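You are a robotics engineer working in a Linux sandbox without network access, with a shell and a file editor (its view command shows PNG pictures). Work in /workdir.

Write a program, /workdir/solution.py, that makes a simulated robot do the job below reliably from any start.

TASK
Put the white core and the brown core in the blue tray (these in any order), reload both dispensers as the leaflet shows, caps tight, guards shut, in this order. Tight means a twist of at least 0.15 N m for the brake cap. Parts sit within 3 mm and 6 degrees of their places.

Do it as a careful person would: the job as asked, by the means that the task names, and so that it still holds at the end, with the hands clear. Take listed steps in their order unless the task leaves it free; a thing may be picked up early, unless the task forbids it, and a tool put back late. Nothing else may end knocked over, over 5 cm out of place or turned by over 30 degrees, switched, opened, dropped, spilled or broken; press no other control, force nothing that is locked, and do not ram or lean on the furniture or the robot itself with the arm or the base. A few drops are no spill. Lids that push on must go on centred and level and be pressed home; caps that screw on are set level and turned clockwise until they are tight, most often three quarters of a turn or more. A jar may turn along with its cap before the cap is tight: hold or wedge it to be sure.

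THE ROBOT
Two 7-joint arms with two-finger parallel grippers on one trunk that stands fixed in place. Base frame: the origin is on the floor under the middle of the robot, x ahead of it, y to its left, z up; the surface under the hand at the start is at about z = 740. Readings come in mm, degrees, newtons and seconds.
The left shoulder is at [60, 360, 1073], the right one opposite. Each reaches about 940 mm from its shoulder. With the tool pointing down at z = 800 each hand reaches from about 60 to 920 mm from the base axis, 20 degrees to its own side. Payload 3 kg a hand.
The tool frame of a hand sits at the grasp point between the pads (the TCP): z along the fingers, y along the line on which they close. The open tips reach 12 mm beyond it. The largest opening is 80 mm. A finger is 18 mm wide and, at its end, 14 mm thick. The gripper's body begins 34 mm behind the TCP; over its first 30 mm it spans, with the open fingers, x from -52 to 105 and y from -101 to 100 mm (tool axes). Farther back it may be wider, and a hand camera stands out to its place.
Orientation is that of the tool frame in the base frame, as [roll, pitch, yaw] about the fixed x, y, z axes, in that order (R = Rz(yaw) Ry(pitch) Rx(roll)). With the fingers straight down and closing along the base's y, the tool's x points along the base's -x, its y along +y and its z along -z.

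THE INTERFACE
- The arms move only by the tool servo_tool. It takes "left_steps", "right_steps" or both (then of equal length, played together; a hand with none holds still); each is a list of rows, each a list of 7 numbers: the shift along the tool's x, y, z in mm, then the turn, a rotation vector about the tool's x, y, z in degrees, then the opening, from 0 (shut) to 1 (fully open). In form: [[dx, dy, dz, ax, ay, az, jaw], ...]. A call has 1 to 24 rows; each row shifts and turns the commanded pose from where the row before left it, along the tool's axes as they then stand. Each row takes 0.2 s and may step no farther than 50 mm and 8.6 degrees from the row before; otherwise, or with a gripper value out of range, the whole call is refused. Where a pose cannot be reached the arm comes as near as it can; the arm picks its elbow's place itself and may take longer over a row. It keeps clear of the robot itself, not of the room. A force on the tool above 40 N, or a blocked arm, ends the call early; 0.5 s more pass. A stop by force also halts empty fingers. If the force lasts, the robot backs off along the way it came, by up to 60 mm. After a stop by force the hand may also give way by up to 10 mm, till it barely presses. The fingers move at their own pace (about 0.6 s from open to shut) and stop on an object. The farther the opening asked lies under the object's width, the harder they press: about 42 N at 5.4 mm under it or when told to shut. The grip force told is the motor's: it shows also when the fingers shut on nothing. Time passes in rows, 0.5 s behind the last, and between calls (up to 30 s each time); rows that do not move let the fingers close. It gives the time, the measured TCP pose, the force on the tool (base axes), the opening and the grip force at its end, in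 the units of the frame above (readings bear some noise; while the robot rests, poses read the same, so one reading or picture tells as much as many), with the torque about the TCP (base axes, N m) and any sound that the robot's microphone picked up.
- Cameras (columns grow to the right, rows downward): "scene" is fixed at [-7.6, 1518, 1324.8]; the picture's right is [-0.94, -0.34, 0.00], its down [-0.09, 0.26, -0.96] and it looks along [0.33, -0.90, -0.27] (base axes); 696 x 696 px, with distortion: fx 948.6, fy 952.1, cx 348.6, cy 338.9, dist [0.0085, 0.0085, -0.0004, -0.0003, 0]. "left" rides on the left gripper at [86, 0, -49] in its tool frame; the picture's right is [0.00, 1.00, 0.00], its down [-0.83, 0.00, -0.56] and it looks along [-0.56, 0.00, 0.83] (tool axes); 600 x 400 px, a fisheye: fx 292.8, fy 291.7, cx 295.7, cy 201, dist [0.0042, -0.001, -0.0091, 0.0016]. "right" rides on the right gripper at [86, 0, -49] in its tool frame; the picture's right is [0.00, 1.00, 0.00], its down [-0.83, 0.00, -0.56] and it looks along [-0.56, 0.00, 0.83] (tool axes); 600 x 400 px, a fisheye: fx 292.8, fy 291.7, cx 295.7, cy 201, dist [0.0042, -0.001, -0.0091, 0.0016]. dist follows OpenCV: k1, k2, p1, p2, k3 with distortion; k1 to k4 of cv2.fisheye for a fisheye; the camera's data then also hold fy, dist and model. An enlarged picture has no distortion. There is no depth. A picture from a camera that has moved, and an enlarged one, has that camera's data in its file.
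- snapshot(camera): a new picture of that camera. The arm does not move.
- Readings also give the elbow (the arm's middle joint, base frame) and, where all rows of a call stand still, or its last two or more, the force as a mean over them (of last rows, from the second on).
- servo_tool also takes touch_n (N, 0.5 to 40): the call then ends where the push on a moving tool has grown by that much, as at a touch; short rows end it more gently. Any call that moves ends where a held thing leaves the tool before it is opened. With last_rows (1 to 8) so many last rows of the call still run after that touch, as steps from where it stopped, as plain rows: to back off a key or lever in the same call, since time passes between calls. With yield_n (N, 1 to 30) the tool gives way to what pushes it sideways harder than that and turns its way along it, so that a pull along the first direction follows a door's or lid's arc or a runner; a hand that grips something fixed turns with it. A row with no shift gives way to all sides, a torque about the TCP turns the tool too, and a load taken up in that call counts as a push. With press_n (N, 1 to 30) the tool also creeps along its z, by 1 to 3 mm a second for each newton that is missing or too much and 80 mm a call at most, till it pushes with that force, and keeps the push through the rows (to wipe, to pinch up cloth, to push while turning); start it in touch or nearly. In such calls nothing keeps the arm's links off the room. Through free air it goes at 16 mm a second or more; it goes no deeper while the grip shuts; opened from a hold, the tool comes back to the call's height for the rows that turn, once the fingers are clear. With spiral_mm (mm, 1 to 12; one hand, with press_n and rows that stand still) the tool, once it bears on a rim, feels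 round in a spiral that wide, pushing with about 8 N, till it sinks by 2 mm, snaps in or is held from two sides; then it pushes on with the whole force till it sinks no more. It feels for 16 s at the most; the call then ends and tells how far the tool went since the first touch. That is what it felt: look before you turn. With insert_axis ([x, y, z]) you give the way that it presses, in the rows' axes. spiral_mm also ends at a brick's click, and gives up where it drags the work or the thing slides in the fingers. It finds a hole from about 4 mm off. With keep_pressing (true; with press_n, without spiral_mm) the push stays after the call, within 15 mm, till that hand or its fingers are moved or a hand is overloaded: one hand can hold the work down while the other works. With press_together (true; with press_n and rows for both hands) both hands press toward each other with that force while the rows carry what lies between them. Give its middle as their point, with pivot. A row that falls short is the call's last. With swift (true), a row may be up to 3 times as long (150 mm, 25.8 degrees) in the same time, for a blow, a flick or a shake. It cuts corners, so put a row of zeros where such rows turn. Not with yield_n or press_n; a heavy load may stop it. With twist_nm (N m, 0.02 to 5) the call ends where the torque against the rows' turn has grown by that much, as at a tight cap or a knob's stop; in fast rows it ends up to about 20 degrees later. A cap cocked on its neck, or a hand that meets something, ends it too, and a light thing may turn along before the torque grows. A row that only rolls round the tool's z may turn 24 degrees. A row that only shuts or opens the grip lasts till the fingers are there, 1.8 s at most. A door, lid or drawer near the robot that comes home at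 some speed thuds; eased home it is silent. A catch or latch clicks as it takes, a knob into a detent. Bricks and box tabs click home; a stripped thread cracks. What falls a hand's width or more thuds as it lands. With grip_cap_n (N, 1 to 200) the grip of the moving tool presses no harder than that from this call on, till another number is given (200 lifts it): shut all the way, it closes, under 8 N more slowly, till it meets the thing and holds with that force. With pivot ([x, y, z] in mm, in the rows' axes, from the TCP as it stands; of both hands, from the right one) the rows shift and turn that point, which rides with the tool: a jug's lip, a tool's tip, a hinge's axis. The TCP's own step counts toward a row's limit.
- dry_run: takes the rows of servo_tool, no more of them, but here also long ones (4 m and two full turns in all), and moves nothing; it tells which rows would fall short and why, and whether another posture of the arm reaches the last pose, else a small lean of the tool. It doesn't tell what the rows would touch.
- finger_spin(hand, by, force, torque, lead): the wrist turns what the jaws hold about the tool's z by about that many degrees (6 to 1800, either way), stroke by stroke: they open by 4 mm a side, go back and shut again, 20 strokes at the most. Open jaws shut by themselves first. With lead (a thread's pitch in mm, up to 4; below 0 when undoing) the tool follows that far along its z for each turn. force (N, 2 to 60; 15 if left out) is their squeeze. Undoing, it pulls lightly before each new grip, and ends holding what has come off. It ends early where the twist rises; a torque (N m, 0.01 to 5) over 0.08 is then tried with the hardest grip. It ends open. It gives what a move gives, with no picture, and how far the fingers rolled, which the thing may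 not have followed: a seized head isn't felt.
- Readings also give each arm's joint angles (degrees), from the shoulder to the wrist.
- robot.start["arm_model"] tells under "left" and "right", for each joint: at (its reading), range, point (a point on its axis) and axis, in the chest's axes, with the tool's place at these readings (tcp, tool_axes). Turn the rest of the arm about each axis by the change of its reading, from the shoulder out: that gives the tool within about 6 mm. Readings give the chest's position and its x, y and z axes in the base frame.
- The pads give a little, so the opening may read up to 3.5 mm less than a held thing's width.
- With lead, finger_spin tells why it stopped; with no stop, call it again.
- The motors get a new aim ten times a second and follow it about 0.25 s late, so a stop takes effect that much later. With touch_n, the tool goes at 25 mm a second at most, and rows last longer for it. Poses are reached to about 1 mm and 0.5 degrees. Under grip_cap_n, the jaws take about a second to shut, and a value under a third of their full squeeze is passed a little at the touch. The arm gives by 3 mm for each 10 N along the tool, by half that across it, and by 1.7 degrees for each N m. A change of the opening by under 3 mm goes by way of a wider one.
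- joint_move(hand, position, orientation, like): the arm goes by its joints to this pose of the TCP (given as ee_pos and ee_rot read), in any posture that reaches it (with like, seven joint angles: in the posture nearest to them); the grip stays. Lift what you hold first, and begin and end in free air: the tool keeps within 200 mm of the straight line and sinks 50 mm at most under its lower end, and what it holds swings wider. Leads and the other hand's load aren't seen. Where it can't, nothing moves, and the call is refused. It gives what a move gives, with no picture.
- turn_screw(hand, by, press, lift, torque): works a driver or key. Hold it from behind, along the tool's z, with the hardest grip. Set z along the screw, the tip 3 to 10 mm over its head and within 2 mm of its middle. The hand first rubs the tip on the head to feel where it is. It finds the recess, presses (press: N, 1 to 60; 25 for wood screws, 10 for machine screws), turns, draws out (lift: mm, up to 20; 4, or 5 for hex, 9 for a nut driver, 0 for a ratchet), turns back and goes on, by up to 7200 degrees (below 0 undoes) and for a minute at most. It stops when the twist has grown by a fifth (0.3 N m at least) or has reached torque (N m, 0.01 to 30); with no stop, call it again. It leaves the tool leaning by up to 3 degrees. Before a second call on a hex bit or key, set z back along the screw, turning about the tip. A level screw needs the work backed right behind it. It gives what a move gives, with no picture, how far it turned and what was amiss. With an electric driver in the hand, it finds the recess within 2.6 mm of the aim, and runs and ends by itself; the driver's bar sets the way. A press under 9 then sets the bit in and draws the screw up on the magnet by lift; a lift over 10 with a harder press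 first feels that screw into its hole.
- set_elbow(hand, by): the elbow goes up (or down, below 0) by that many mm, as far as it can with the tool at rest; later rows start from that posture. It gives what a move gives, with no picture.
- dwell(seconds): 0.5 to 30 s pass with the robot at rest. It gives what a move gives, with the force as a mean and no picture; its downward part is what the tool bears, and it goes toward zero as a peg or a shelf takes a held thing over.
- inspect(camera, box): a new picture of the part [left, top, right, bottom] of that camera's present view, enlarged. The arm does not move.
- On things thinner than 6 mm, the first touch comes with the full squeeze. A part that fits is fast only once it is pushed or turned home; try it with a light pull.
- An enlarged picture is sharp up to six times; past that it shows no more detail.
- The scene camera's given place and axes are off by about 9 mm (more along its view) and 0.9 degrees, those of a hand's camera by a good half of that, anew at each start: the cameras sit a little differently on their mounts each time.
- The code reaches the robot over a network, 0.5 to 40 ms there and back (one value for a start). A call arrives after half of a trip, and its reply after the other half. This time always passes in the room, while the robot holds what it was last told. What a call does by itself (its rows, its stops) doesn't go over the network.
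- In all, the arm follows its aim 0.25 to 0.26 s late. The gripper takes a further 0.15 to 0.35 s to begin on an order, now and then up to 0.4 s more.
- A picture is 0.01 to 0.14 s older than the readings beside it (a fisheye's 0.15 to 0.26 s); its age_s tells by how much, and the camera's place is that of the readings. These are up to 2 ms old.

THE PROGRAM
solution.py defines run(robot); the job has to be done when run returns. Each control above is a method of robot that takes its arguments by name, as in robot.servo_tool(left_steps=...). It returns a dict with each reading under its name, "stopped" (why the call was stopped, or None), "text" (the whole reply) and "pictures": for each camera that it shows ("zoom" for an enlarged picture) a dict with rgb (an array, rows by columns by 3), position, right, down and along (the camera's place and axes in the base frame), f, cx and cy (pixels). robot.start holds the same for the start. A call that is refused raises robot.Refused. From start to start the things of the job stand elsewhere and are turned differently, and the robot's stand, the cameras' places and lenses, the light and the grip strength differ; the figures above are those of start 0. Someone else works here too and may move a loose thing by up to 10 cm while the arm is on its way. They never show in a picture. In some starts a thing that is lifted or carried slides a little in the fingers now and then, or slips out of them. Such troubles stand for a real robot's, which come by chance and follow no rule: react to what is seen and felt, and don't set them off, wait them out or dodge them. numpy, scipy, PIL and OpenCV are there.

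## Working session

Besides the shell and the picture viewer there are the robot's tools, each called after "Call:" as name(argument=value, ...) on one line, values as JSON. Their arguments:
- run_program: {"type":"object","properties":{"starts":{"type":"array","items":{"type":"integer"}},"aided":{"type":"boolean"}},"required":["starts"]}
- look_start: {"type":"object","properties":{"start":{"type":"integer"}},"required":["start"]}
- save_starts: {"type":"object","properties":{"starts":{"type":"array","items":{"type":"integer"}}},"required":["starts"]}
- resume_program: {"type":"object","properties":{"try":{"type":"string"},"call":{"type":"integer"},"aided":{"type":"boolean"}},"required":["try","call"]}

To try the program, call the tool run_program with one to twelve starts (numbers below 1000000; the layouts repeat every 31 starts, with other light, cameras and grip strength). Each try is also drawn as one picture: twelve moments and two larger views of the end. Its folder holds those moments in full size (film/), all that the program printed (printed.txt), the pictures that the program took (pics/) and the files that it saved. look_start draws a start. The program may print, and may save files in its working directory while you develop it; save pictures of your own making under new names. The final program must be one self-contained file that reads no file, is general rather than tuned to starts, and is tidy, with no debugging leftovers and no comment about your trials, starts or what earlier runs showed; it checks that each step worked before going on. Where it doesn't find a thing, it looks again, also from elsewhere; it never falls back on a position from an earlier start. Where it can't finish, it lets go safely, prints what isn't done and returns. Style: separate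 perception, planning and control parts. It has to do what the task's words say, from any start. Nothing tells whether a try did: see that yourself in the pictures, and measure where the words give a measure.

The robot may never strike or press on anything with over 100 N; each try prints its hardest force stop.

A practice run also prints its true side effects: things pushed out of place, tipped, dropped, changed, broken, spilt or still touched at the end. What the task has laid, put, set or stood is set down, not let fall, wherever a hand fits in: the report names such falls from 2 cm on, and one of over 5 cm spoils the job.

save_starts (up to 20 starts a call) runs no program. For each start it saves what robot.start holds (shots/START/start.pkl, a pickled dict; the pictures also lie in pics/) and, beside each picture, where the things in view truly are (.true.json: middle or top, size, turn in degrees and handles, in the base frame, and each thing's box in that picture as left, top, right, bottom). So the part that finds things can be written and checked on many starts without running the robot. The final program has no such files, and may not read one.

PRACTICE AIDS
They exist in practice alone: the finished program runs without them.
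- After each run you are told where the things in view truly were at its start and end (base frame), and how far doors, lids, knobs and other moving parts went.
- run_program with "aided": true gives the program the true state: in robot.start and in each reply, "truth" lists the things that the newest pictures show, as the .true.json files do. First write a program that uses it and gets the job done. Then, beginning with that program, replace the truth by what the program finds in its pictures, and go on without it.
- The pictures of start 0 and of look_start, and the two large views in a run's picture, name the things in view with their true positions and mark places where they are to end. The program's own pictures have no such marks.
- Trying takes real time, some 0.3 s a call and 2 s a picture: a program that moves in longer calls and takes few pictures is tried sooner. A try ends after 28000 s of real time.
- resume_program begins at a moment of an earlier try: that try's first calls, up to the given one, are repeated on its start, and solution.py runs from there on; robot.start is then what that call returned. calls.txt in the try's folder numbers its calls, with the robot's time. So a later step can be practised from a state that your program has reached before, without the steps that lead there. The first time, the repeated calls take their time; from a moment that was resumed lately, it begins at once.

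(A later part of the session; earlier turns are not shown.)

```bash
cd /workdir && cat src/g_plan.py
```

```text
# ======================================================================== planning: reach and room

MARGINS = {2: np.inf, 4: 1.0, 7: 0.3, 12: 0.1}  # with what it costs for a point of the hand to come within them
TRAVEL_HEIGHT = 72.0  # over the table: clears every loose thing, wherever it stands
SLIDE_ROOM = 14.0  # kept under a load besides the margins, since it may slide down in the fingers


class Reach:
    """Where one arm can put its tool."""

    def __init__(self, shoulder):
        self.shoulder, self.side = shoulder, np.sign(shoulder[1])
        self.caution = 0.0  # grows where the arm has fallen short

    def middle_yaw(self, T):
        """The tool's yaw there with the wrist in the middle of its roll."""
        return bearing(apply(T, (0, 0, -207)) - self.shoulder) - 45 * self.side

    def unwound_yaw(self, T):
        return self.middle_yaw(T) + wrap(tool_yaw(T) - self.middle_yaw(T))

    def spare(self, T):
        """What is left of the arm's stretch (mm), swing or wrist roll (degrees); below 0 it is out of reach."""
        to_shoulder = self.shoulder - apply(T, (0, 0, -207))
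        sideways = to_shoulder - (to_shoulder @ T[:3, 2]) * T[:3, 2]
        stretch = np.linalg.norm(to_shoulder - 88 * unit(sideways))
        swing = 62 - self.side * bearing(-to_shoulder * [1, -1, 1])
        roll = 142 - abs(wrap(tool_yaw(T) - self.middle_yaw(T)))
        return min(713 - stretch, stretch - 270, 2 * swing, roll) - self.caution

    def line(self, a, b, step, turn):
        """Poses along the straight way from a (left out) to b, turning the way that the wrist allows."""
        yaw_a, yaw_b = self.unwound_yaw(a), self.unwound_yaw(b)
        rest = rot("z", -yaw_a) @ a[:3, :3]
        tip = rotvec(rest.T @ rot("z", -yaw_b) @ b[:3, :3])
        count = np.ceil(max(np.linalg.norm(b[:3, 3] - a[:3, 3]) / step,
                            (abs(yaw_b - yaw_a) + np.linalg.norm(tip)) / turn, 1))
        return [pose(a[:3, 3] + f * (b[:3, 3] - a[:3, 3]),
                     rot("z", yaw_a + f * (yaw_b - yaw_a)) @ rest @ from_rotvec(f * tip))
                for f in np.arange(1, count + 1) / count]


@lru_cache(maxsize=None)
def hand_points(opening):
    """Points on the surface of the hand and wrist, in the tool frame."""
    points = [WRIST]
    for i, block in enumerate(hand_boxes(opening)):
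        spacing = 4.5 if i < 6 else 9 if i < 10 else 25
        x, y, z = (np.linspace(a, b, int((b - a) / spacing) + 2) for a, b in block)
        cube = np.stack(np.meshgrid(x, y, z[-5:], indexing="ij"), -1)
        skin = np.ones(cube.shape[:3], bool)
        skin[1:-1, 1:-1, :-1] = False
        points.append(cube[skin])
    return np.vstack(points)


def skin_points(solids):
    """Points along the lower and upper rims of upright solids."""
    return np.vstack([loop(rim, spacing=4.0).points for solid in solids for rim in np.split(solid, 2)])


class Relief:
    """A height map of the table with some solids on it, grown by each of the safety margins."""

    def __init__(self, scene, solids):
        self.scene, self.grid = scene, Grid((150, -750), (1200, 800), 1.0)
        self.ground = np.full(self.grid.shape, scene.table_z, np.float32)
        for slab in scene.fixed([BOARD_SLAB, RACK]):
            self.grid.fill(self.ground, slab, top_of(slab))
        self.tops = np.zeros_like(self.ground)
        fixed = BOARD_STOPS + RACK_PINS + LEAFLET + [box((WALL_X, 900), (-1500, 1500), (0, 2000))]
        for solid in sorted(scene.fixed(fixed) + list(solids), key=top_of):
            self.grid.fill(self.tops, solid, top_of(solid))
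        self.maps = {m: cv2.dilate(np.maximum(self.ground, self.tops + m / 2),
                                   cv2.getStructuringElement(cv2.MORPH_ELLIPSE, (2 * m + 1,) * 2)) for m in MARGINS}

    @classmethod
    def around(cls, scene, *left_out):
        """Of everything that stands on the table but these things."""
        standing = [t for t in scene.things if t.pose is not None and not (t.held or (t.base and t.base.held))]
        return cls(scene, [solid for thing in standing if thing not in left_out for solid in thing.solids()])

    def at_sill(self, points):
        local = apply(inv(self.scene.board), points)
        return np.any((local[:, 0] > SILL_X) & (local[:, 2] > SILL_Z))

    def lift_needed(self, points, margin):
        """How far these points must rise to be clear; below 0 they are."""
        if self.at_sill(points):
            return np.inf
        return float((self.maps[margin][self.grid.cells(points)] - points[:, 2]).max())

    def crowding(self, points):
        """What it costs to have the hand's points here; infinite where they or their way down would touch something."""
        if self.at_sill(points + (8, 0, 150)):
            return np.inf
        cells = self.grid.cells(points)
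        near = {m: np.count_nonzero(self.maps[m][cells] > points[:, 2]) for m in MARGINS}
        return sum(MARGINS[m] * np.sqrt(count) for m, count in near.items() if count)


def safe_height(relief, T, points):
    """The lowest height of the tool at which it, with these points, can pass over this place."""
    points = apply(T, points)
    return T[2, 3] + max(relief.lift_needed(points, max(MARGINS)) + SLIDE_ROOM,
                         relief.scene.table_z + TRAVEL_HEIGHT - points[:, 2].min())


def plan_route(reach, relief, start, goal, points):
    """Corners of a way from start to goal: up, across at a safe height, and down."""
    middle = (start[:3, 3] + goal[:3, 3]) / 2
    ways = [[start, goal]]
    for back in (0, 80, 160):
        via = middle - back * unit([*(middle - reach.shoulder)[:2], 0])
        ways.append([start, pose(via, start[:3, :3]), pose(via, goal[:3, :3]), goal])
    best, least = None, np.inf
    for way in ways:
        samples = [start] + [T for a, b in zip(way, way[1:]) for T in reach.line(a, b, 12, 5)]
        height = max(safe_height(relief, T, points) for T in samples)
        if not np.isfinite(height):
            continue
        short = max(-reach.spare(raised(T, max(0, height - T[2, 3]))) for T in samples)
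        cost = 4 * max(height, min(start[2, 3], goal[2, 3])) + 4 * len(samples) + 40 * max(0, short - 8)
        if cost < least:
            best, least = [raised(T, max(0, height - T[2, 3])) for T in way] + [goal], cost
    if best is None:
        raise Trouble("there is no free way for the arm")
    return best


def viewpoint(point, span, yaw, lean):
    """The tool pose whose camera sees a point from `span` away, clear of the fingers."""
    R = pointing_down(yaw, lean)
    return pose(point - span * R @ rot("y", -20) @ UP - R @ CAMERA_MOUNT[:3, 3], R)


def plan_look(reach, relief, point, span, yaw, lean, hand):
    """A pose for a picture of a point, as near to the wished span, yaw and lean as reach and room allow."""
    for turn, tip, back in sorted(product(range(-180, 180, 15), range(-60, 61, 5), (0, 20, 40)),
                                  key=lambda c: abs(c[0]) / 4 + abs(c[1]) + c[2] / 10):
        T = viewpoint(point, span + back, yaw + turn, lean + tip)
        if -36 < lean + tip < 42 and reach.spare(T) > 0 and safe_height(relief, T, hand) <= T[2, 3]:
            return T
    return None


# Camera spots (x, y, yaw, lean) in the board's frame that cover the table, and others for a second look.
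OVERVIEWS = ({"left": ((-170, 200, 0, 20), (-170, 440, 0, 20), (10, 450, 0, 5)),
              "right": ((-170, -130, 0, 20), (-170, -360, 0, 20), (10, -330, 0, 5))},
             {"left": ((-40, 130, -90, 0), (-200, 260, -90, 0), (-130, 520, -90, 10), (90, 500, -45, 0)),
              "right": ((-40, -50, 90, 0), (-200, -170, 90, 0), (-130, -420, 90, 10), (90, -400, 45, 0))})
```

```bash
cd /workdir && cat src/h_moves.py src/i_control.py
```

```text
# ======================================================================== planning: grips, places, pushes

LEANS = (0, 10, -10, 20, -20, 25, -25, 30, -30, 35, 40)


class Grip:
    """How a kind of part is pinched: where in its frame, with what opening, and how wide it is there.

    Where room is short, the fingers may take it higher up, or come down aside and draw it to their middle.
    """

    def __init__(self, point, opening, width, higher=(0,), aside=(0,)):
        self.point, self.opening, self.width = np.array(point, float), opening, width
        self.higher, self.aside = higher, aside


GRIPS = {"core": Grip((0, 40.2, 28), 16, 4.7, higher=(0, 4, 8)),
         "roll": Grip((0, 49, 28), 34, 22),
         "roller": Grip((0, 0, 29), 27, 16, higher=(0, 4, 9)),
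         "cap": Grip((0, 0, 16.5), 40, 29.5, aside=(0, 10, -10, 20, -20)),
         "dispenser": Grip((0, 0, 40), 24, 13.5)}


def tip_depth(lean):
    """How far under the TCP the fingertips reach."""
    return TIP * np.cos(np.radians(lean)) + 9 * abs(np.sin(np.radians(lean)))


def holds(thing):
    """The ways to hold an upright thing, as (cost, tool pose in its frame)."""
    grip = GRIPS[thing.kind]
    for yaw, lean, higher in product((0,) if thing.kind in ("roller", "cap") else (180, 0), LEANS, grip.higher):
        cost = (lean / 12) ** 2 + higher / 2
        if thing.kind == "dispenser":
            # The camera has the best view from over the nose, but must not dip onto it.
            cost += 12 if yaw == 0 else np.inf if lean < -10 else 0
        yield cost, pose(grip.point + UP * (higher + tip_depth(lean) - TIP), pointing_down(yaw, lean))


def cheapest(plans):
    """The plan that costs least, or None if none can be carried out."""
    return min((plan for plan in plans if plan and plan.cost < np.inf), key=lambda plan: plan.cost, default=None)


def pose_cost(reach, relief, T, opening, least_spare=0.0):
    spare = reach.spare(T)
    if spare < least_spare:
        return np.inf
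    return relief.crowding(apply(T, hand_points(opening))) + (max(0.0, 40 - spare) / 20) ** 2


def tool_poses(thing, places, hold):
    """The tool poses for a thing that is held in this way at one of these places."""
    turns = [flat(0, 0, 0, yaw) @ hold for yaw in (range(0, 360, 6) if thing.round else (0,))]
    return [place @ turn for place, turn in product(places, turns)]


def plan_placing(reach, relief, thing, goal, hold):
    """The tool's pose with a held thing in its seat, and how far above that the fingers must stay."""
    opening = GRIPS[thing.kind].opening
    return cheapest(Plan(cost=pose_cost(reach, relief, raised(T, above), opening) + above, pose=T, above=above)
                    for T in tool_poses(thing, goal.places(relief.scene, thing), hold) if reach.spare(T) > -5
                    for above in range(0, goal.slide + 1, 4))


def pick_at(reach, relief, thing, T, cost, aside=0):
    """The plan to take a thing with the tool at pose T."""
    opening = GRIPS[thing.kind].opening + 2 * abs(aside)
    cost += pose_cost(reach, relief, T @ pose((0, aside, 0)), opening) + abs(aside) / 2
    return Plan(cost=cost, reach=reach, pose=T, aside=aside, opening=opening)


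def plan_pick(reaches, relief, thing, goal):
    """How to take an upright thing so that the same grip sets it down at a goal."""
    best = None
    for (cost, hold), reach in product(sorted(holds(thing), key=lambda h: h[0]), reaches):
        if best and best.cost <= cost:
            break
        taking = cheapest(pick_at(reach, relief, thing, T, cost, aside) for T in tool_poses(thing, [thing.pose], hold)
                          if reach.spare(T) > 0 for aside in GRIPS[thing.kind].aside)
        placing = taking and cheapest([best, taking]) is taking and plan_placing(reach, relief, thing, goal, hold)
        if placing:
            taking.cost += placing.cost
            best = cheapest([best, taking])
    return best


def plan_pick_lying(reaches, relief, roller):
    """How to take a lying roller by one end, with the other end left free."""
    plans = []
    for reach, sign, offset, extra in product(reaches, (1, -1), (13, 10, 7, 4, 0), (0, 10, -10, 20)):
        free_end = sign * roller.pose[:3, 2]
        R = pointing_down(bearing(free_end), angle_between(free_end, UP) - 90 + extra)
        T = pose(roller.middle() - offset * free_end - 3 * R[:, 2], R)
        rise = max(0.0, relief.lift_needed(apply(T, hand_points(GRIPS["roller"].opening)), min(MARGINS)) + 1.2)
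        if rise < 6:
            plans.append(pick_at(reach, relief, roller, raised(T, rise), 13 - offset + abs(extra) / 2 + rise))
    return cheapest(plans)


def plan_handover(scene, giver, roller_in_hand):
    """Tool poses of the hand that shows a roller's free end and of the hand that takes it there, end on."""
    show = pose((min(500.0, scene.board[0, 3] - 60), 0, scene.table_z + 130), pointing_down(-90 * giver.side, -45))
    roller = show @ roller_in_hand
    free_end = roller[:3, 2] * np.sign(roller[:3, 2] @ -show[:3, 0])
    R = pointing_down(90 * giver.side, -45)
    centre = apply(roller, UP * ROLLER_HEIGHT / 2)
    past_pads = max(24 - (centre - show[:3, 3]) @ free_end, GRIPS["roller"].point[2] - ROLLER_HEIGHT / 2)
    return show, pose(centre + past_pads * free_end, turn_between(R[:, 2], -free_end) @ R)


class Goal:
    """Where a thing is to go: its seats in the frame of a base thing (or of the robot, with no base).

    entry is the height over the seat at which it first meets something, play how far off it may sit,
    and slide how far it can slide home by itself.
    """

    def __init__(self, name, base, seats, entry, play, snug=False, slide=0):
        self.name, self.base, self.seats = name, base, seats
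        self.entry, self.play, self.snug, self.slide = entry, play, snug, slide

    def seats_now(self):
        if self.base is None:
            return self.seats
        return [] if self.base.pose is None else [self.base.pose @ seat for seat in self.seats]

    def places(self, scene, thing):
        """The seats that no other such thing has taken."""
        taken = [t.pose[:3, 3] for t in scene.others(thing) if t.kind == thing.kind and t.done]
        return [T for T in self.seats_now() if all(gap_xy(T[:3, 3], p) > thing.radius for p in taken)]

    def met(self, thing):
        P = thing.pose
        if P is None or thing.held or tilt_of(P) > (6 if thing.round else 3):
            return False
        return any(gap_xy(T[:3, 3], P[:3, 3]) <= self.play and abs(T[2, 3] - P[2, 3]) < 5.5
                   and (thing.round or abs(wrap(yaw_of(T) - yaw_of(P))) < 3) for T in self.seats_now())


def plan_twist(reaches, relief, cap):
    """How to take a cap from straight above, with the wrist in the middle of its roll."""
    knob = pose(apply(cap.pose, GRIPS["cap"].point), pointing_down(0))
    return cheapest(pick_at(reach, relief, cap, pose(knob[:3, 3], pointing_down(reach.middle_yaw(knob))), 0)
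                    for reach in reaches)


def nest_solids(scene, colour):
    """What a dispenser covers in its nest, however far its guard swings open."""
    guards = [apply(guard_frame(angle), solid) for angle in range(40, 96, 5) for solid in GUARD]
    return [apply(scene.nest(colour), solid) for solid in SOLIDS["dispenser"] + guards]


def in_nest(scene, dispenser):
    """Loose things that stand where a dispenser is to go, or too near it."""
    rim = skin_points(nest_solids(scene, dispenser.colour))[:, :2]
    return [t for t in scene.others(dispenser) if t.round and not t.done
            and np.linalg.norm(rim - t.middle()[:2], axis=1).min() < t.radius + 10]


def free_places(scene, relief, reaches, thing, keep_free, count=5):
    """Level places with room for a thing; first those that both arms reach, near to where it was."""
    taken = (relief.tops > 0) | (cv2.morphologyEx(relief.ground, cv2.MORPH_GRADIENT, np.ones((3, 3))) > 0)
    table = np.zeros(relief.grid.shape, np.uint8)
    relief.grid.fill(table, apply(scene.board, TABLE_TOP), 1)
    for solid in [*keep_free, apply(scene.board, RACK)]:
        relief.grid.fill(table, solid, 0)
    room = cv2.distanceTransform(table * ~taken, cv2.DIST_L2, 5)
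    options = []
    for row, column in np.argwhere(room[::8, ::8] > thing.radius) * 8:
        foot = relief.grid.place(row, column, float(relief.ground[row, column]))
        place = pose(foot - thing.middle(np.eye(4)) * [1, 1, 0])
        stretch = max(gap_xy(foot, reach.shoulder) for reach in reaches)
        options.append((max(stretch, 760) + 0.1 * distance(place, thing.last_pose)
                        - 2 * min(room[row, column] - thing.radius, 25), place))
    places = []
    for _, place in sorted(options, key=lambda option: option[0]):
        if len(places) < count and all(gap_xy(place[:3, 3], p[:3, 3]) > 25 for p in places):
            places.append(place)
    return places


def guard_stroke(dispenser, R, along, depth, angles):
    """Tool poses with axes R at which the shut fingertips just touch a guard's outer face.

    They do so `along` from its hinge and reach `depth` under its top.
    """
    stroke = []
    for angle in angles:
        guard = dispenser.pose @ guard_frame(angle)
        hand = hand_points(0.0) @ R.T @ guard[:3, :3]
        z = GUARD_TOP - depth - hand[:, 2].min()
        tips = hand[hand[:, 2] + z < GUARD_TOP + 1]
        face = np.interp(along - tips[:, 1], -GUARD_FACE[:, 1], GUARD_FACE[:, 0])
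        stroke.append(pose(apply(guard, ((face - tips[:, 0]).max(), -along, z)), R))
    return stroke


def plan_guard_push(reaches, scene, dispenser, until):
    """The tool's poses for a push that starts behind a guard and swings it to this angle."""
    others = [solid for t in scene.others(dispenser) for solid in t.solids()]
    relief = Relief(scene, others + [apply(dispenser.pose, solid) for solid in SOLIDS["dispenser"]])
    ways = [Plan(cost=(lean / 12) ** 2 + abs(along - 70) / 20 + (13 - depth) / 2 + (14 - behind) / 2,
                 first=dispenser.guard + np.degrees(behind / along),
                 stroke=partial(guard_stroke, dispenser, pointing_down(yaw, lean), along, depth))
            for yaw, lean, along, depth, behind
            in product(range(0, 360, 15), (0, 10, -10, 20, -20, 28, 35, 42), (60, 85, 112, 120), (13, 7), (14, 6))]
    best = None
    for way in sorted(ways, key=lambda plan: plan.cost):
        if best and best.cost <= way.cost:
            break
        samples = way.stroke(np.linspace(way.first, max(until, 15), 5))
        best = cheapest([best] + [Plan(cost=way.cost + max(pose_cost(reach, relief, T, 0.0, -4) for T in samples),
                                       reach=reach, way=way) for reach in reaches])
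    if best:
        best.poses = best.way.stroke([*np.arange(best.way.first, max(until, 26), -3.0), *np.arange(25, until - 1, -1)])
    return best


# ======================================================================== control

ROWS_PER_CALL = 24
ROW_TURN = 8.3


class Rig:
    """The robot with its latest readings."""

    def __init__(self, robot):
        self.robot, self.reading = robot, robot.start
        self.arms = (Arm(self, "left"), Arm(self, "right"))

    def other(self, arm):
        return self.arms[1 - self.arms.index(arm)]

    def arm_of(self, reach):
        return next(arm for arm in self.arms if arm.reach is reach)

    def call(self, control, **arguments):
        """Use one of the robot's controls; returns why it stopped early, if it did."""
        try:
            self.reading = getattr(self.robot, control)(**arguments)
        except self.robot.Refused as refusal:
            raise Trouble(f"the robot refused ({refusal})") from None
        stopped = self.reading["stopped"]
        if stopped and "left the tool" in stopped:
            raise Dropped("it slipped out of the fingers")
        return stopped


class Arm:
    """One arm with its gripper and camera, and the thing that it holds."""

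    def __init__(self, rig, side):
        self.rig, self.side, self.mount = rig, side, CAMERA_MOUNT
        start = rig.reading
        chest = pose(start["chest position"], np.array(start["chest axes"]).T)
        self.reach = Reach(apply(chest, start["arm_model"][side]["point"][0]))
        self.aim, self.opening = self.pose, FULL_OPENING  # as last commanded
        self.load = self.in_hand = None
        self.upright_posture = [float(angle) for angle in self.read("joint angles")]

    def read(self, name):
        return np.asarray(self.rig.reading[f"{self.side}_{name}"], float)

    @property
    def pose(self):
        return pose(self.read("ee_pos"), rot("xyz", self.read("ee_rot")))

    @property
    def width(self):
        return float(self.read("width"))

    @property
    def wound(self):
        """Whether the upper arm has twisted so far that its joints may come to their ends."""
        return abs(self.read("joint angles")[2]) > 55

    def unwind(self):
        """Bring the elbow back up; the tool swings about, so it has to be in free air."""
        self.rig.call("joint_move", hand=self.side, position=self.read("ee_pos").tolist(),
                      orientation=self.read("ee_rot").tolist(), like=self.upright_posture)
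        self.aim = self.pose

    def path(self, corners, step, rests=True):
        """Poses, one for each row, from where the tool is aimed through these corners."""
        path = [self.aim]
        for corner in corners:
            if len(path) == 1 or not np.allclose(corner, path[-1], atol=0.01):
                path += self.reach.line(path[-1], corner, step, ROW_TURN) + [corner] * rests
        return path[1:]

    def play(self, path, **options):
        """Follow these poses; True if a touch that was asked for ended that."""
        for first in range(0, len(path), ROWS_PER_CALL):
            poses = [self.aim] + path[first:first + ROWS_PER_CALL]
            changes = [inv(a) @ b for a, b in zip(poses, poses[1:])]
            rows = [[float(v) for v in (*T[:3, 3], *rotvec(T[:3, :3]), self.opening / FULL_OPENING)] for T in changes]
            try:
                stopped = self.rig.call("servo_tool", **{f"{self.side}_steps": rows}, **options)
            finally:
                self.aim = self.aim_after(poses)
            if stopped and not options:
                raise Trouble(f"the {self.side} arm was stopped ({stopped})")
            if stopped:
                return True
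        return False

    def aim_after(self, poses):
        """The commanded pose after a call along these poses."""
        if "commanded pose is now the measured one" in self.rig.reading["text"]:
            return self.pose
        if self.rig.reading["stopped"]:
            poses = [poses[0]] + [T for a, b in zip(poses, poses[1:]) for T in self.reach.line(a, b, 0.2, 0.2)]
            poses = [min(poses, key=lambda T: distance(T, self.pose))]
        return poses[-1] if distance(poses[-1], self.pose) < 6 else self.pose

    def move(self, *corners, step=45.0):
        """Through free air."""
        for _ in range(2):
            self.play(self.path(corners, step))
            corners = corners[-1:]
            if distance(self.pose, corners[0]) < 6:
                return
        self.reach.caution += 8
        raise Trouble(f"the {self.side} arm fell short")

    def settle(self, T):
        """Come exactly over a place that is near."""
        for _ in range(3):
            self.move(T, step=10.0)
            if gap_xy(self.pose[:3, 3], T[:3, 3]) < 0.9:
                return
            self.aim = shifted(self.aim, 0.6 * (self.pose - T)[:3, 3])

    def lift(self, height):
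        self.move(raised(self.aim, height), step=10.0)

    def feel(self, *corners, force=4.0, step=5.0, rests=True):
        """Slowly, up to a touch; True if there was one."""
        return self.play(self.path(corners, step, rests), touch_n=force)

    def fingers(self, opening):
        self.opening = opening
        self.play([self.aim] * 2)

    def spin(self, degrees, torque, pitch):
        """Screw on what stands between the fingers; True once it resists with this torque."""
        stopped = self.rig.call("finger_spin", hand=self.side, by=degrees, force=20.0, torque=torque, lead=pitch)
        self.aim, self.opening = self.pose, min(self.width, FULL_OPENING)
        return "torque asked for" in (stopped or "")

    def snapshot(self):
        self.rig.call("dwell", seconds=0.5)  # a picture is older than the readings, so the arm must have come to rest
        picture = self.rig.robot.snapshot(camera=self.side)["pictures"][self.side]
        return View(picture, self.pose, self.mount, self.width)

    def points(self):
        """Points on the hand and its load, in the tool frame."""
        if self.load is None:
            return hand_points(5 * round(max(self.opening, self.width) / 5))
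        return np.vstack([hand_points(5 * round(self.width / 5)), skin_points(self.load.solids(self.in_hand))])

    def take(self, thing, planned):
        """Shut the fingers on a thing, for which this tool pose was planned."""
        opening = self.opening
        self.fingers(0.0)
        if abs(self.width - GRIPS[thing.kind].width) > 3.5:
            self.fingers(opening)
            raise Trouble("the fingers did not shut on it")
        self.load, self.in_hand = thing, inv(planned) @ thing.pose
        self.in_hand[[0, 2], 3] = (inv(self.pose) @ thing.pose)[[0, 2], 3]  # along y the pads draw it to their middle
        thing.held, thing.base = True, None

    def release(self):
        thing, self.load = self.load, None
        thing.held = False
        self.fingers(GRIPS[thing.kind].opening)
```

```bash
cd /workdir && cat src/j_work.py
```

```text
# ======================================================================== skills

CAP_TORQUE, CAP_PITCH = 0.3, 1.0
GUARD_PUSHED, GUARD_SHUT = 4.0, 10.0
# Where to feel for the way in, away from the camera and across it: a picture tells the first less well.
PROBES = ((0, 0), (1.4, 0), (-1.4, 0), (0, 1.4), (0, -1.4), (2.8, 0), (-2.8, 0))


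class Worker:
    """Looks, picks, places, screws and pushes with the rig, and keeps the scene up to date."""

    def __init__(self, rig):
        self.rig, self.scene = rig, None
        self.reaches = [arm.reach for arm in rig.arms]

    # ---- getting about

    def trust_reach(self):
        for reach in self.reaches:
            reach.caution = 0.0

    def go(self, arm, T):
        route = plan_route(arm.reach, Relief.around(self.scene), arm.aim, T, arm.points())
        arm.move(*route, step=45.0 if arm.load is None else 28.0)

    def park(self, arm):
        aside = pose((380, 480 * arm.reach.side, self.scene.table_z + 290), pointing_down(0))
        if distance(arm.pose, aside) > 20:
            self.go(arm, aside)
        if arm.wound and arm.load is None:
            arm.unwind()

    def travel(self, arm, T):
        self.park(self.rig.other(arm))
        if arm.wound and arm.load is None:
            self.park(arm)
        self.go(arm, T)

    def hover(self, arm, T):
        """Go to a safe height straight over a tool pose."""
        height = safe_height(Relief.around(self.scene), T, arm.points())
        self.travel(arm, raised(T, max(height - T[2, 3], 30)))

    # ---- looking

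    def snapshot(self, arm):
        if arm.load is not None:
            self.scene.move(arm.load, arm.pose @ arm.in_hand)
        return arm.snapshot()

    def look(self, arm, point, span, yaw, lean=10):
        """A list with a view of this point from `span` away, or an empty one if the arm cannot get one."""
        T = plan_look(arm.reach, Relief.around(self.scene), point, span, yaw, lean, arm.points())
        if T is None:
            return []
        self.travel(arm, T)
        return [self.snapshot(arm)]

    def overview(self, arm, spots):
        """Views from high over the arm's side of the table; spots are (x, y, yaw, lean) in the board's frame."""
        views = []
        for x, y, yaw, lean in spots:
            R = pointing_down(yaw, lean)
            T = pose(apply(self.scene.board, (x, y, 320)) - R @ CAMERA_MOUNT[:3, 3], R)
            if arm.reach.spare(T) > 0:
                self.travel(arm, T)
                views.append(self.snapshot(arm))
        return views

    def survey(self, spots):
        return [view for arm in self.rig.arms for view in self.overview(arm, spots[arm.side])]

    def get_bearings(self):
        """Find the board, fit the cameras' mounts on it, and find the loose things."""
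        for x, y in ((520, 190), (620, 170), (420, 260)):
            first = []
            for arm in self.rig.arms:
                arm.move(pose((x, y * arm.reach.side, TABLE_Z + 280), pointing_down(0)))
                first.append([arm.snapshot()])
            board = find_board(sum(first, []))
            if board is not None:
                break
        else:
            raise Lost("the board with the nests is not to be seen")
        self.scene, wide = Scene(board), []
        for arm, views in zip(self.rig.arms, first):
            side = arm.reach.side
            for yaw, lean in ((-80, 0), (-165, -5), (-45, -20), (0, 20), (60, -5)):
                views += self.look(arm, apply(board, (30, 95 + 25 * side, 0)), 270, yaw * side, lean)
            wide.append(self.overview(arm, OVERVIEWS[0][arm.side]))
        fit, mounts = calibrate(first, board)
        if fit.share < ENOUGH:
            raise Lost("the cameras do not agree on the board")
        self.scene.board = fit.pose
        for arm, mount, views in zip(self.rig.arms, mounts, wide):
            arm.mount = mount
            for view in views:
                view.pose = view.tool @ mount
        views = sum(first + wide, [])
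        update_scene(self.scene, views, self.scene.things)
        if missing := [thing for thing in self.scene.things if thing.pose is None]:
            update_scene(self.scene, views + self.survey(OVERVIEWS[1]), missing)

    def nearer_arm(self, point):
        holding = [arm for arm in self.rig.arms if arm.load is not None]
        return min(holding or self.rig.arms, key=lambda arm: gap_xy(arm.reach.shoulder, point))

    def search(self, thing):
        """Find a thing that is not known: about where it was last, then all over the table."""
        if thing.pose is None and thing.last_pose is not None:
            point = np.array([*thing.middle(thing.last_pose)[:2], self.scene.table_z + 20])
            arm = self.nearer_arm(point)
            if arm.load is None:
                arm.opening = FULL_OPENING
            middle = arm.reach.middle_yaw(pose(point, pointing_down(0)))
            views = sum((self.look(arm, point, 290, middle + turn) for turn in (-100, 0, 100)), [])
            if views:
                update_scene(self.scene, views, [thing])
        for spots in OVERVIEWS:
            if thing.pose is None:
                update_scene(self.scene, self.survey(spots), [thing])
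        if thing.pose is None:
            raise Lost(f"{thing} is nowhere to be seen")

    def find_strays(self):
        """Find what has been lost from sight, so that nothing is moved or set down blindly."""
        for thing in self.scene.things:
            if thing.last_pose is not None:
                self.search(thing)

    def check(self, arm, thing):
        """Look at a thing that has just been handled, and at what carries it."""
        both = [t for t in (thing, thing.base) if t is not None]
        point = np.mean([t.middle() for t in both], axis=0)
        views = self.look(arm, point, 210, tool_yaw(arm.aim)) or [self.snapshot(arm)]
        update_scene(self.scene, views, both, settling=[thing])

    # ---- picking

    def reach_for(self, thing, plan):
        """Bring the open fingers round a thing after a last look from above; returns the arm and its grip's pose."""
        arm, aside = self.rig.arm_of(plan.reach), pose((0, plan.aside, 0))
        before = {t: t.pose for t in self.scene.things if t.pose is not None}
        arm.opening = plan.opening
        self.hover(arm, plan.pose @ aside)
        update_scene(self.scene, [self.snapshot(arm)], [thing])
        if thing.pose is None or any(gap_xy(t.middle(), t.middle(was)) > 8 for t, was in before.items()):
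            raise Trouble("things are not where they were")
        motion = thing.motion_since(before[thing])
        if np.linalg.norm(rotvec(motion[:3, :3])) > 10:
            raise Trouble("it has turned")
        T = motion @ plan.pose @ aside
        arm.settle(raised(T, arm.aim[2, 3] - T[2, 3] - 3))
        if arm.feel(T) and arm.pose[2, 3] > T[2, 3] + 3:
            raise Trouble("the fingers met something on the way down")
        return arm, motion @ plan.pose

    def pick(self, thing, plan):
        """Take a thing and lift it; returns the arm that holds it."""
        try:
            if plan is None:
                raise Trouble("no hand can get at it")
            arm, T = self.reach_for(thing, plan)
            arm.take(thing, T)
        except Trouble:
            thing.pose = None  # calls for a new look
            raise
        arm.lift(45)
        return arm

    def pick_upright(self, thing, goal):
        """Take a thing with a grip that gets it to its goal, or else to a place from which another grip can."""
        relief = Relief.around(self.scene, thing)
        return self.pick(thing, plan_pick(self.reaches, relief, thing, goal)
                         or plan_pick(self.reaches, relief, thing, self.waiting_place(thing)))

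    def pick_lying(self, roller):
        """Take a lying roller with one hand and pass it, end on, to the other."""
        giver = self.pick(roller, plan_pick_lying(self.reaches, Relief.around(self.scene, roller), roller))
        taker = self.rig.other(giver)
        show, take = plan_handover(self.scene, giver.reach, giver.in_hand)
        self.travel(giver, raised(show, 3))
        giver.settle(show)
        taker.opening = GRIPS["roller"].opening + 6
        self.go(taker, take @ pose((0, 0, -110)))
        taker.move(take @ pose((0, 0, -35)), step=20.0)
        try:
            if taker.feel(take) and distance(taker.pose, take) > 4:
                raise Trouble("the hands did not meet")
            held = giver.pose @ giver.in_hand
            self.scene.move(roller, held @ END_OVER_END if held[:3, 2] @ take[:3, 2] > 0 else held)
            taker.take(roller, take)
        except Trouble:
            taker.move(take @ pose((0, 0, -110)), step=20.0)
            raise
        giver.release()
        roller.held = True
        giver.move(giver.aim @ pose((0, 0, -90)), step=15.0)
        return taker

    # ---- placing

    def waiting_place(self, thing):
        """Somewhere for a thing to stand meanwhile, clear of the nests."""
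        nests = [solid for colour in NEST_Y for solid in nest_solids(self.scene, colour)]
        places = free_places(self.scene, Relief.around(self.scene, thing), self.reaches, thing, nests)
        return Goal("a free place", None, places, 0.0, 10.0)

    def sight(self, arm, goal, T):
        """Before the tool goes to pose T: see how the load sits in the fingers and where its goal is."""
        thing, target = arm.load, apply(T @ arm.in_hand, UP * goal.entry)
        for turn in (0, 90, -90):
            views = self.look(arm, target, 160, tool_yaw(T) + turn, tool_lean(T)) or [self.snapshot(arm)]
            fit = fit_in_hand(self.scene, thing, views[0])
            if fit.share > ENOUGH:
                break
        else:
            raise Trouble("it hangs askew in the fingers")
        arm.in_hand = inv(views[0].tool) @ fit.pose
        self.scene.move(thing, fit.pose)
        update_scene(self.scene, views, [goal.base])
        if goal.base is not None:
            self.search(goal.base)
            if goal.base.goal is not None and not goal.base.done:
                raise Trouble(f"{goal.base} has left its nest")

    def set_down(self, arm, goal):
        """Seat the arm's load at a goal and let go; False if the arm cannot get it there."""
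        def placing():
            return plan_placing(arm.reach, Relief.around(self.scene), thing, goal, inv(arm.in_hand))

        thing = arm.load
        for _ in range(3):
            if (plan := placing()) is None:
                return False
            self.sight(arm, goal, plan.pose)
            if (plan := placing()) is None:
                return False
            self.hover(arm, plan.pose)
            if not arm.feel(raised(plan.pose, goal.entry + 8)) and self.lower(arm, plan, goal):
                self.scene.move(thing, plan.pose @ arm.in_hand)
                thing.base = goal.base
                arm.release()
                arm.lift(40)
                self.check(arm, thing)
                return True
        raise Trouble(f"it does not go into {goal.name}")

    def lower(self, arm, plan, goal):
        """Lower the load until it is borne, or as near to that as the fingers have room; True if it went in.

        A load that is more than half way in is not drawn out again, since that could lift what it sits on.
        """
        def short():
            return arm.pose[2, 3] - plan.pose[2, 3] - plan.above

        across, depth = unit(plan.pose[:3, 1] * [1, 1, 0]), goal.entry - plan.above
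        for away, aside in PROBES if goal.snug else PROBES[:1]:
            T = shifted(plan.pose, away * np.cross(across, UP) + aside * across)
            end = raised(T, plan.above or -9)
            arm.settle(raised(T, goal.entry + 5))
            touched = arm.feel(end, step=4.0)
            for force in (7.0, 11.0):
                if 2.5 < short() < depth - 5:
                    arm.feel(end, force=force)
            if short() < max(3, min(depth / 2, depth - 5)) and (touched or plan.above):
                return True
            arm.move(raised(T, goal.entry + 7), step=10.0)
            if not touched:
                break
        return False

    def carry(self, thing, goal):
        """Take a thing to a goal, or to a place from which it can be taken there."""
        arm = self.pick_lying(thing) if tilt_of(thing.pose) > LYING else self.pick_upright(thing, goal)
        if not (self.set_down(arm, goal) or self.set_down(arm, self.waiting_place(thing))):
            raise Trouble("there is no place for it")

    def put_aside(self, arm):
        """Lower the load onto a free place until it is borne, however it hangs in the fingers."""
        thing = arm.load
        plan = plan_placing(arm.reach, Relief.around(self.scene), thing, self.waiting_place(thing), inv(arm.in_hand))
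        if plan is not None:
            self.hover(arm, raised(plan.pose, 20))
        arm.feel(raised(arm.aim, self.scene.table_z - arm.aim[2, 3]))

    def empty_hands(self, dropped=False):
        """After trouble: let go of what is still held, which then has to be found anew."""
        for arm in self.rig.arms:
            if (thing := arm.load) is not None:
                if not dropped:
                    with suppress(Trouble):
                        self.put_aside(arm)
                self.scene.move(thing, arm.pose @ arm.in_hand)
                arm.release()
                thing.pose = None

    def stand_clear(self):
        self.empty_hands()
        for arm in self.rig.arms:
            self.park(arm)

    # ---- caps and guards

    def tighten(self, cap):
        """Screw a cap on; True once it is tight."""
        plan = plan_twist(self.reaches, Relief.around(self.scene, cap), cap)
        if plan is None:
            raise Trouble("no hand can turn it")
        arm, _ = self.reach_for(cap, plan)
        tight = any(arm.spin(1080.0, CAP_TORQUE, CAP_PITCH) for _ in range(4))
        arm.lift(40)
        return tight

    def look_at_guard(self, dispenser):
        """True if a new picture shows the guard shut."""
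        arm = self.nearer_arm(dispenser.middle())
        views = self.look(arm, apply(dispenser.pose, (55, -45, 30)), 250, tool_yaw(arm.aim)) or [self.snapshot(arm)]
        update_scene(self.scene, views, [dispenser])
        self.search(dispenser)
        angle = guard_angle(dispenser, views)
        dispenser.guard = dispenser.guard if angle is None else angle
        return angle is not None and angle <= GUARD_SHUT

    def push_guard(self, dispenser):
        """Ease a guard shut, or part of the way if one push cannot do it."""
        for stroke in (180, 25, 10):
            if plan := plan_guard_push(self.reaches, self.scene, dispenser, max(dispenser.guard - stroke, GUARD_PUSHED)):
                break
        else:
            raise Trouble("no hand can get behind the guard")
        arm = self.rig.arm_of(plan.reach)
        arm.opening = 0.0
        self.hover(arm, plan.poses[0])
        if arm.feel(plan.poses[0]):
            raise Trouble("the fingers met something on the way down")
        arm.feel(*plan.poses[1:], force=6.0, rests=False)
        reached = int(np.argmin([distance(T, arm.pose) for T in plan.poses]))
        arm.move(plan.poses[max(reached - 6, 0)], step=5.0)


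# ======================================================================== the job

ROLL_FOR = {"teal": "red", "orange": "yellow"}
GOES = 12  # at one step


class Placing:
    """A step that brings one of some like things to a goal."""

    def __init__(self, name, choice, goal):
        self.name, self.choice, self.goal, self.thing = name, choice, goal, None

    def done(self):
        return self.thing is not None and self.thing.done

    def work(self, worker):
        if self.goal.base is not None:
            worker.search(self.goal.base)
        if self.thing is None:
            seat = self.goal.seats_now()[0]
            self.thing = min((t for t in self.choice if t.goal is None),
                             key=lambda t: np.inf if t.pose is None else distance(t.pose, seat))
            self.thing.goal = self.goal
        worker.search(self.thing)
        if self.done():
            return
        in_the_way = in_nest(worker.scene, self.thing) if self.thing.kind == "dispenser" else []
        if in_the_way:
            worker.carry(in_the_way[0], worker.waiting_place(in_the_way[0]))
        else:
            worker.carry(self.thing, self.goal)


class Tightening:
    def __init__(self, name, placing):
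        self.name, self.placing, self.tight = name, placing, False

    def done(self):
        return self.tight

    def work(self, worker):
        self.tight = worker.tighten(self.placing.thing)


class Shutting:
    def __init__(self, name, dispenser):
        self.name, self.dispenser, self.shut = name, dispenser, False

    def done(self):
        return self.shut

    def work(self, worker):
        self.shut = worker.look_at_guard(self.dispenser)
        if not self.shut and self.dispenser.done:
            worker.push_guard(self.dispenser)


def job_steps(scene):
    """The cores, then the leaflet's steps in their order."""
    def mounting(what, choice, dispenser, place, seat, top, slide=0):
        goal = Goal(f"its place on the {place}", dispenser, [flat(*seat)], top - seat[2], 5, snug=True, slide=slide)
        return Placing(f"{what} onto {dispenser}", choice, goal)

    tray = Goal("the tray", scene.tray, [flat(x, 0, TRAY_FLOOR) for x in (-48, 48)], TRAY_HEIGHT - TRAY_FLOOR, 12,
                slide=8)
    steps = [Placing(f"{core} into the tray", [core], tray) for core in scene.cores]
    for d in scene.dispensers:
        steps.append(Placing(f"{d} into its nest", [d], Goal("its nest", None, [scene.nest(d.colour)], 9, 5, snug=True)))
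    for d in scene.dispensers:
        steps.append(mounting("a roller", scene.rollers, d, "pin", (*PIN, SEAT_Z), PIN_TOP, slide=16))
    for d in scene.dispensers:
        rolls = [roll for roll in scene.rolls if roll.colour == ROLL_FOR[d.colour]]
        steps.append(mounting(rolls[0], rolls, d, "hub", (0, 0, SEAT_Z), HUB_TOP))
    for d in scene.dispensers:
        steps.append(mounting("a cap", scene.caps, d, "stud", (0, 0, CAP_SEAT), STUD_TOP))
        steps.append(Tightening(f"the cap of {d} tight", steps[-1]))
    return steps + [Shutting(f"the guard of {d} shut", d) for d in scene.dispensers]


def work_through(worker, steps):
    """Always work on the first step that is not done, so that one that has come undone is mended."""
    goes, last, trouble = Counter(), None, None
    while True:
        try:
            worker.empty_hands(isinstance(trouble, Dropped))
            trouble = None
            worker.find_strays()
            step = next((s for s in steps if not s.done()), None)
            if step is None:
                return
            if step is not last:
                print(f"Working on: {step.name}")
                worker.trust_reach()
            last = step
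            goes[step] += 1
            step.work(worker)
        except Trouble as met:
            print(f"Trouble: {met}")
            trouble = met
            goes[Trouble] += 1
        if goes[last] > GOES or goes[Trouble] > 4 * GOES:
            raise Lost("too many tries came to nothing")


def run(robot):
    worker, steps = Worker(Rig(robot)), []
    try:
        worker.get_bearings()
        steps = job_steps(worker.scene)
        work_through(worker, steps)
        print("All done.")
    except (Trouble, Lost) as trouble:
        print(f"Stopped: {trouble}. Not done:", "; ".join(s.name for s in steps if not s.done()) or "the whole job")
    if worker.scene is not None:
        with suppress(Trouble):
            worker.stand_clear()
```

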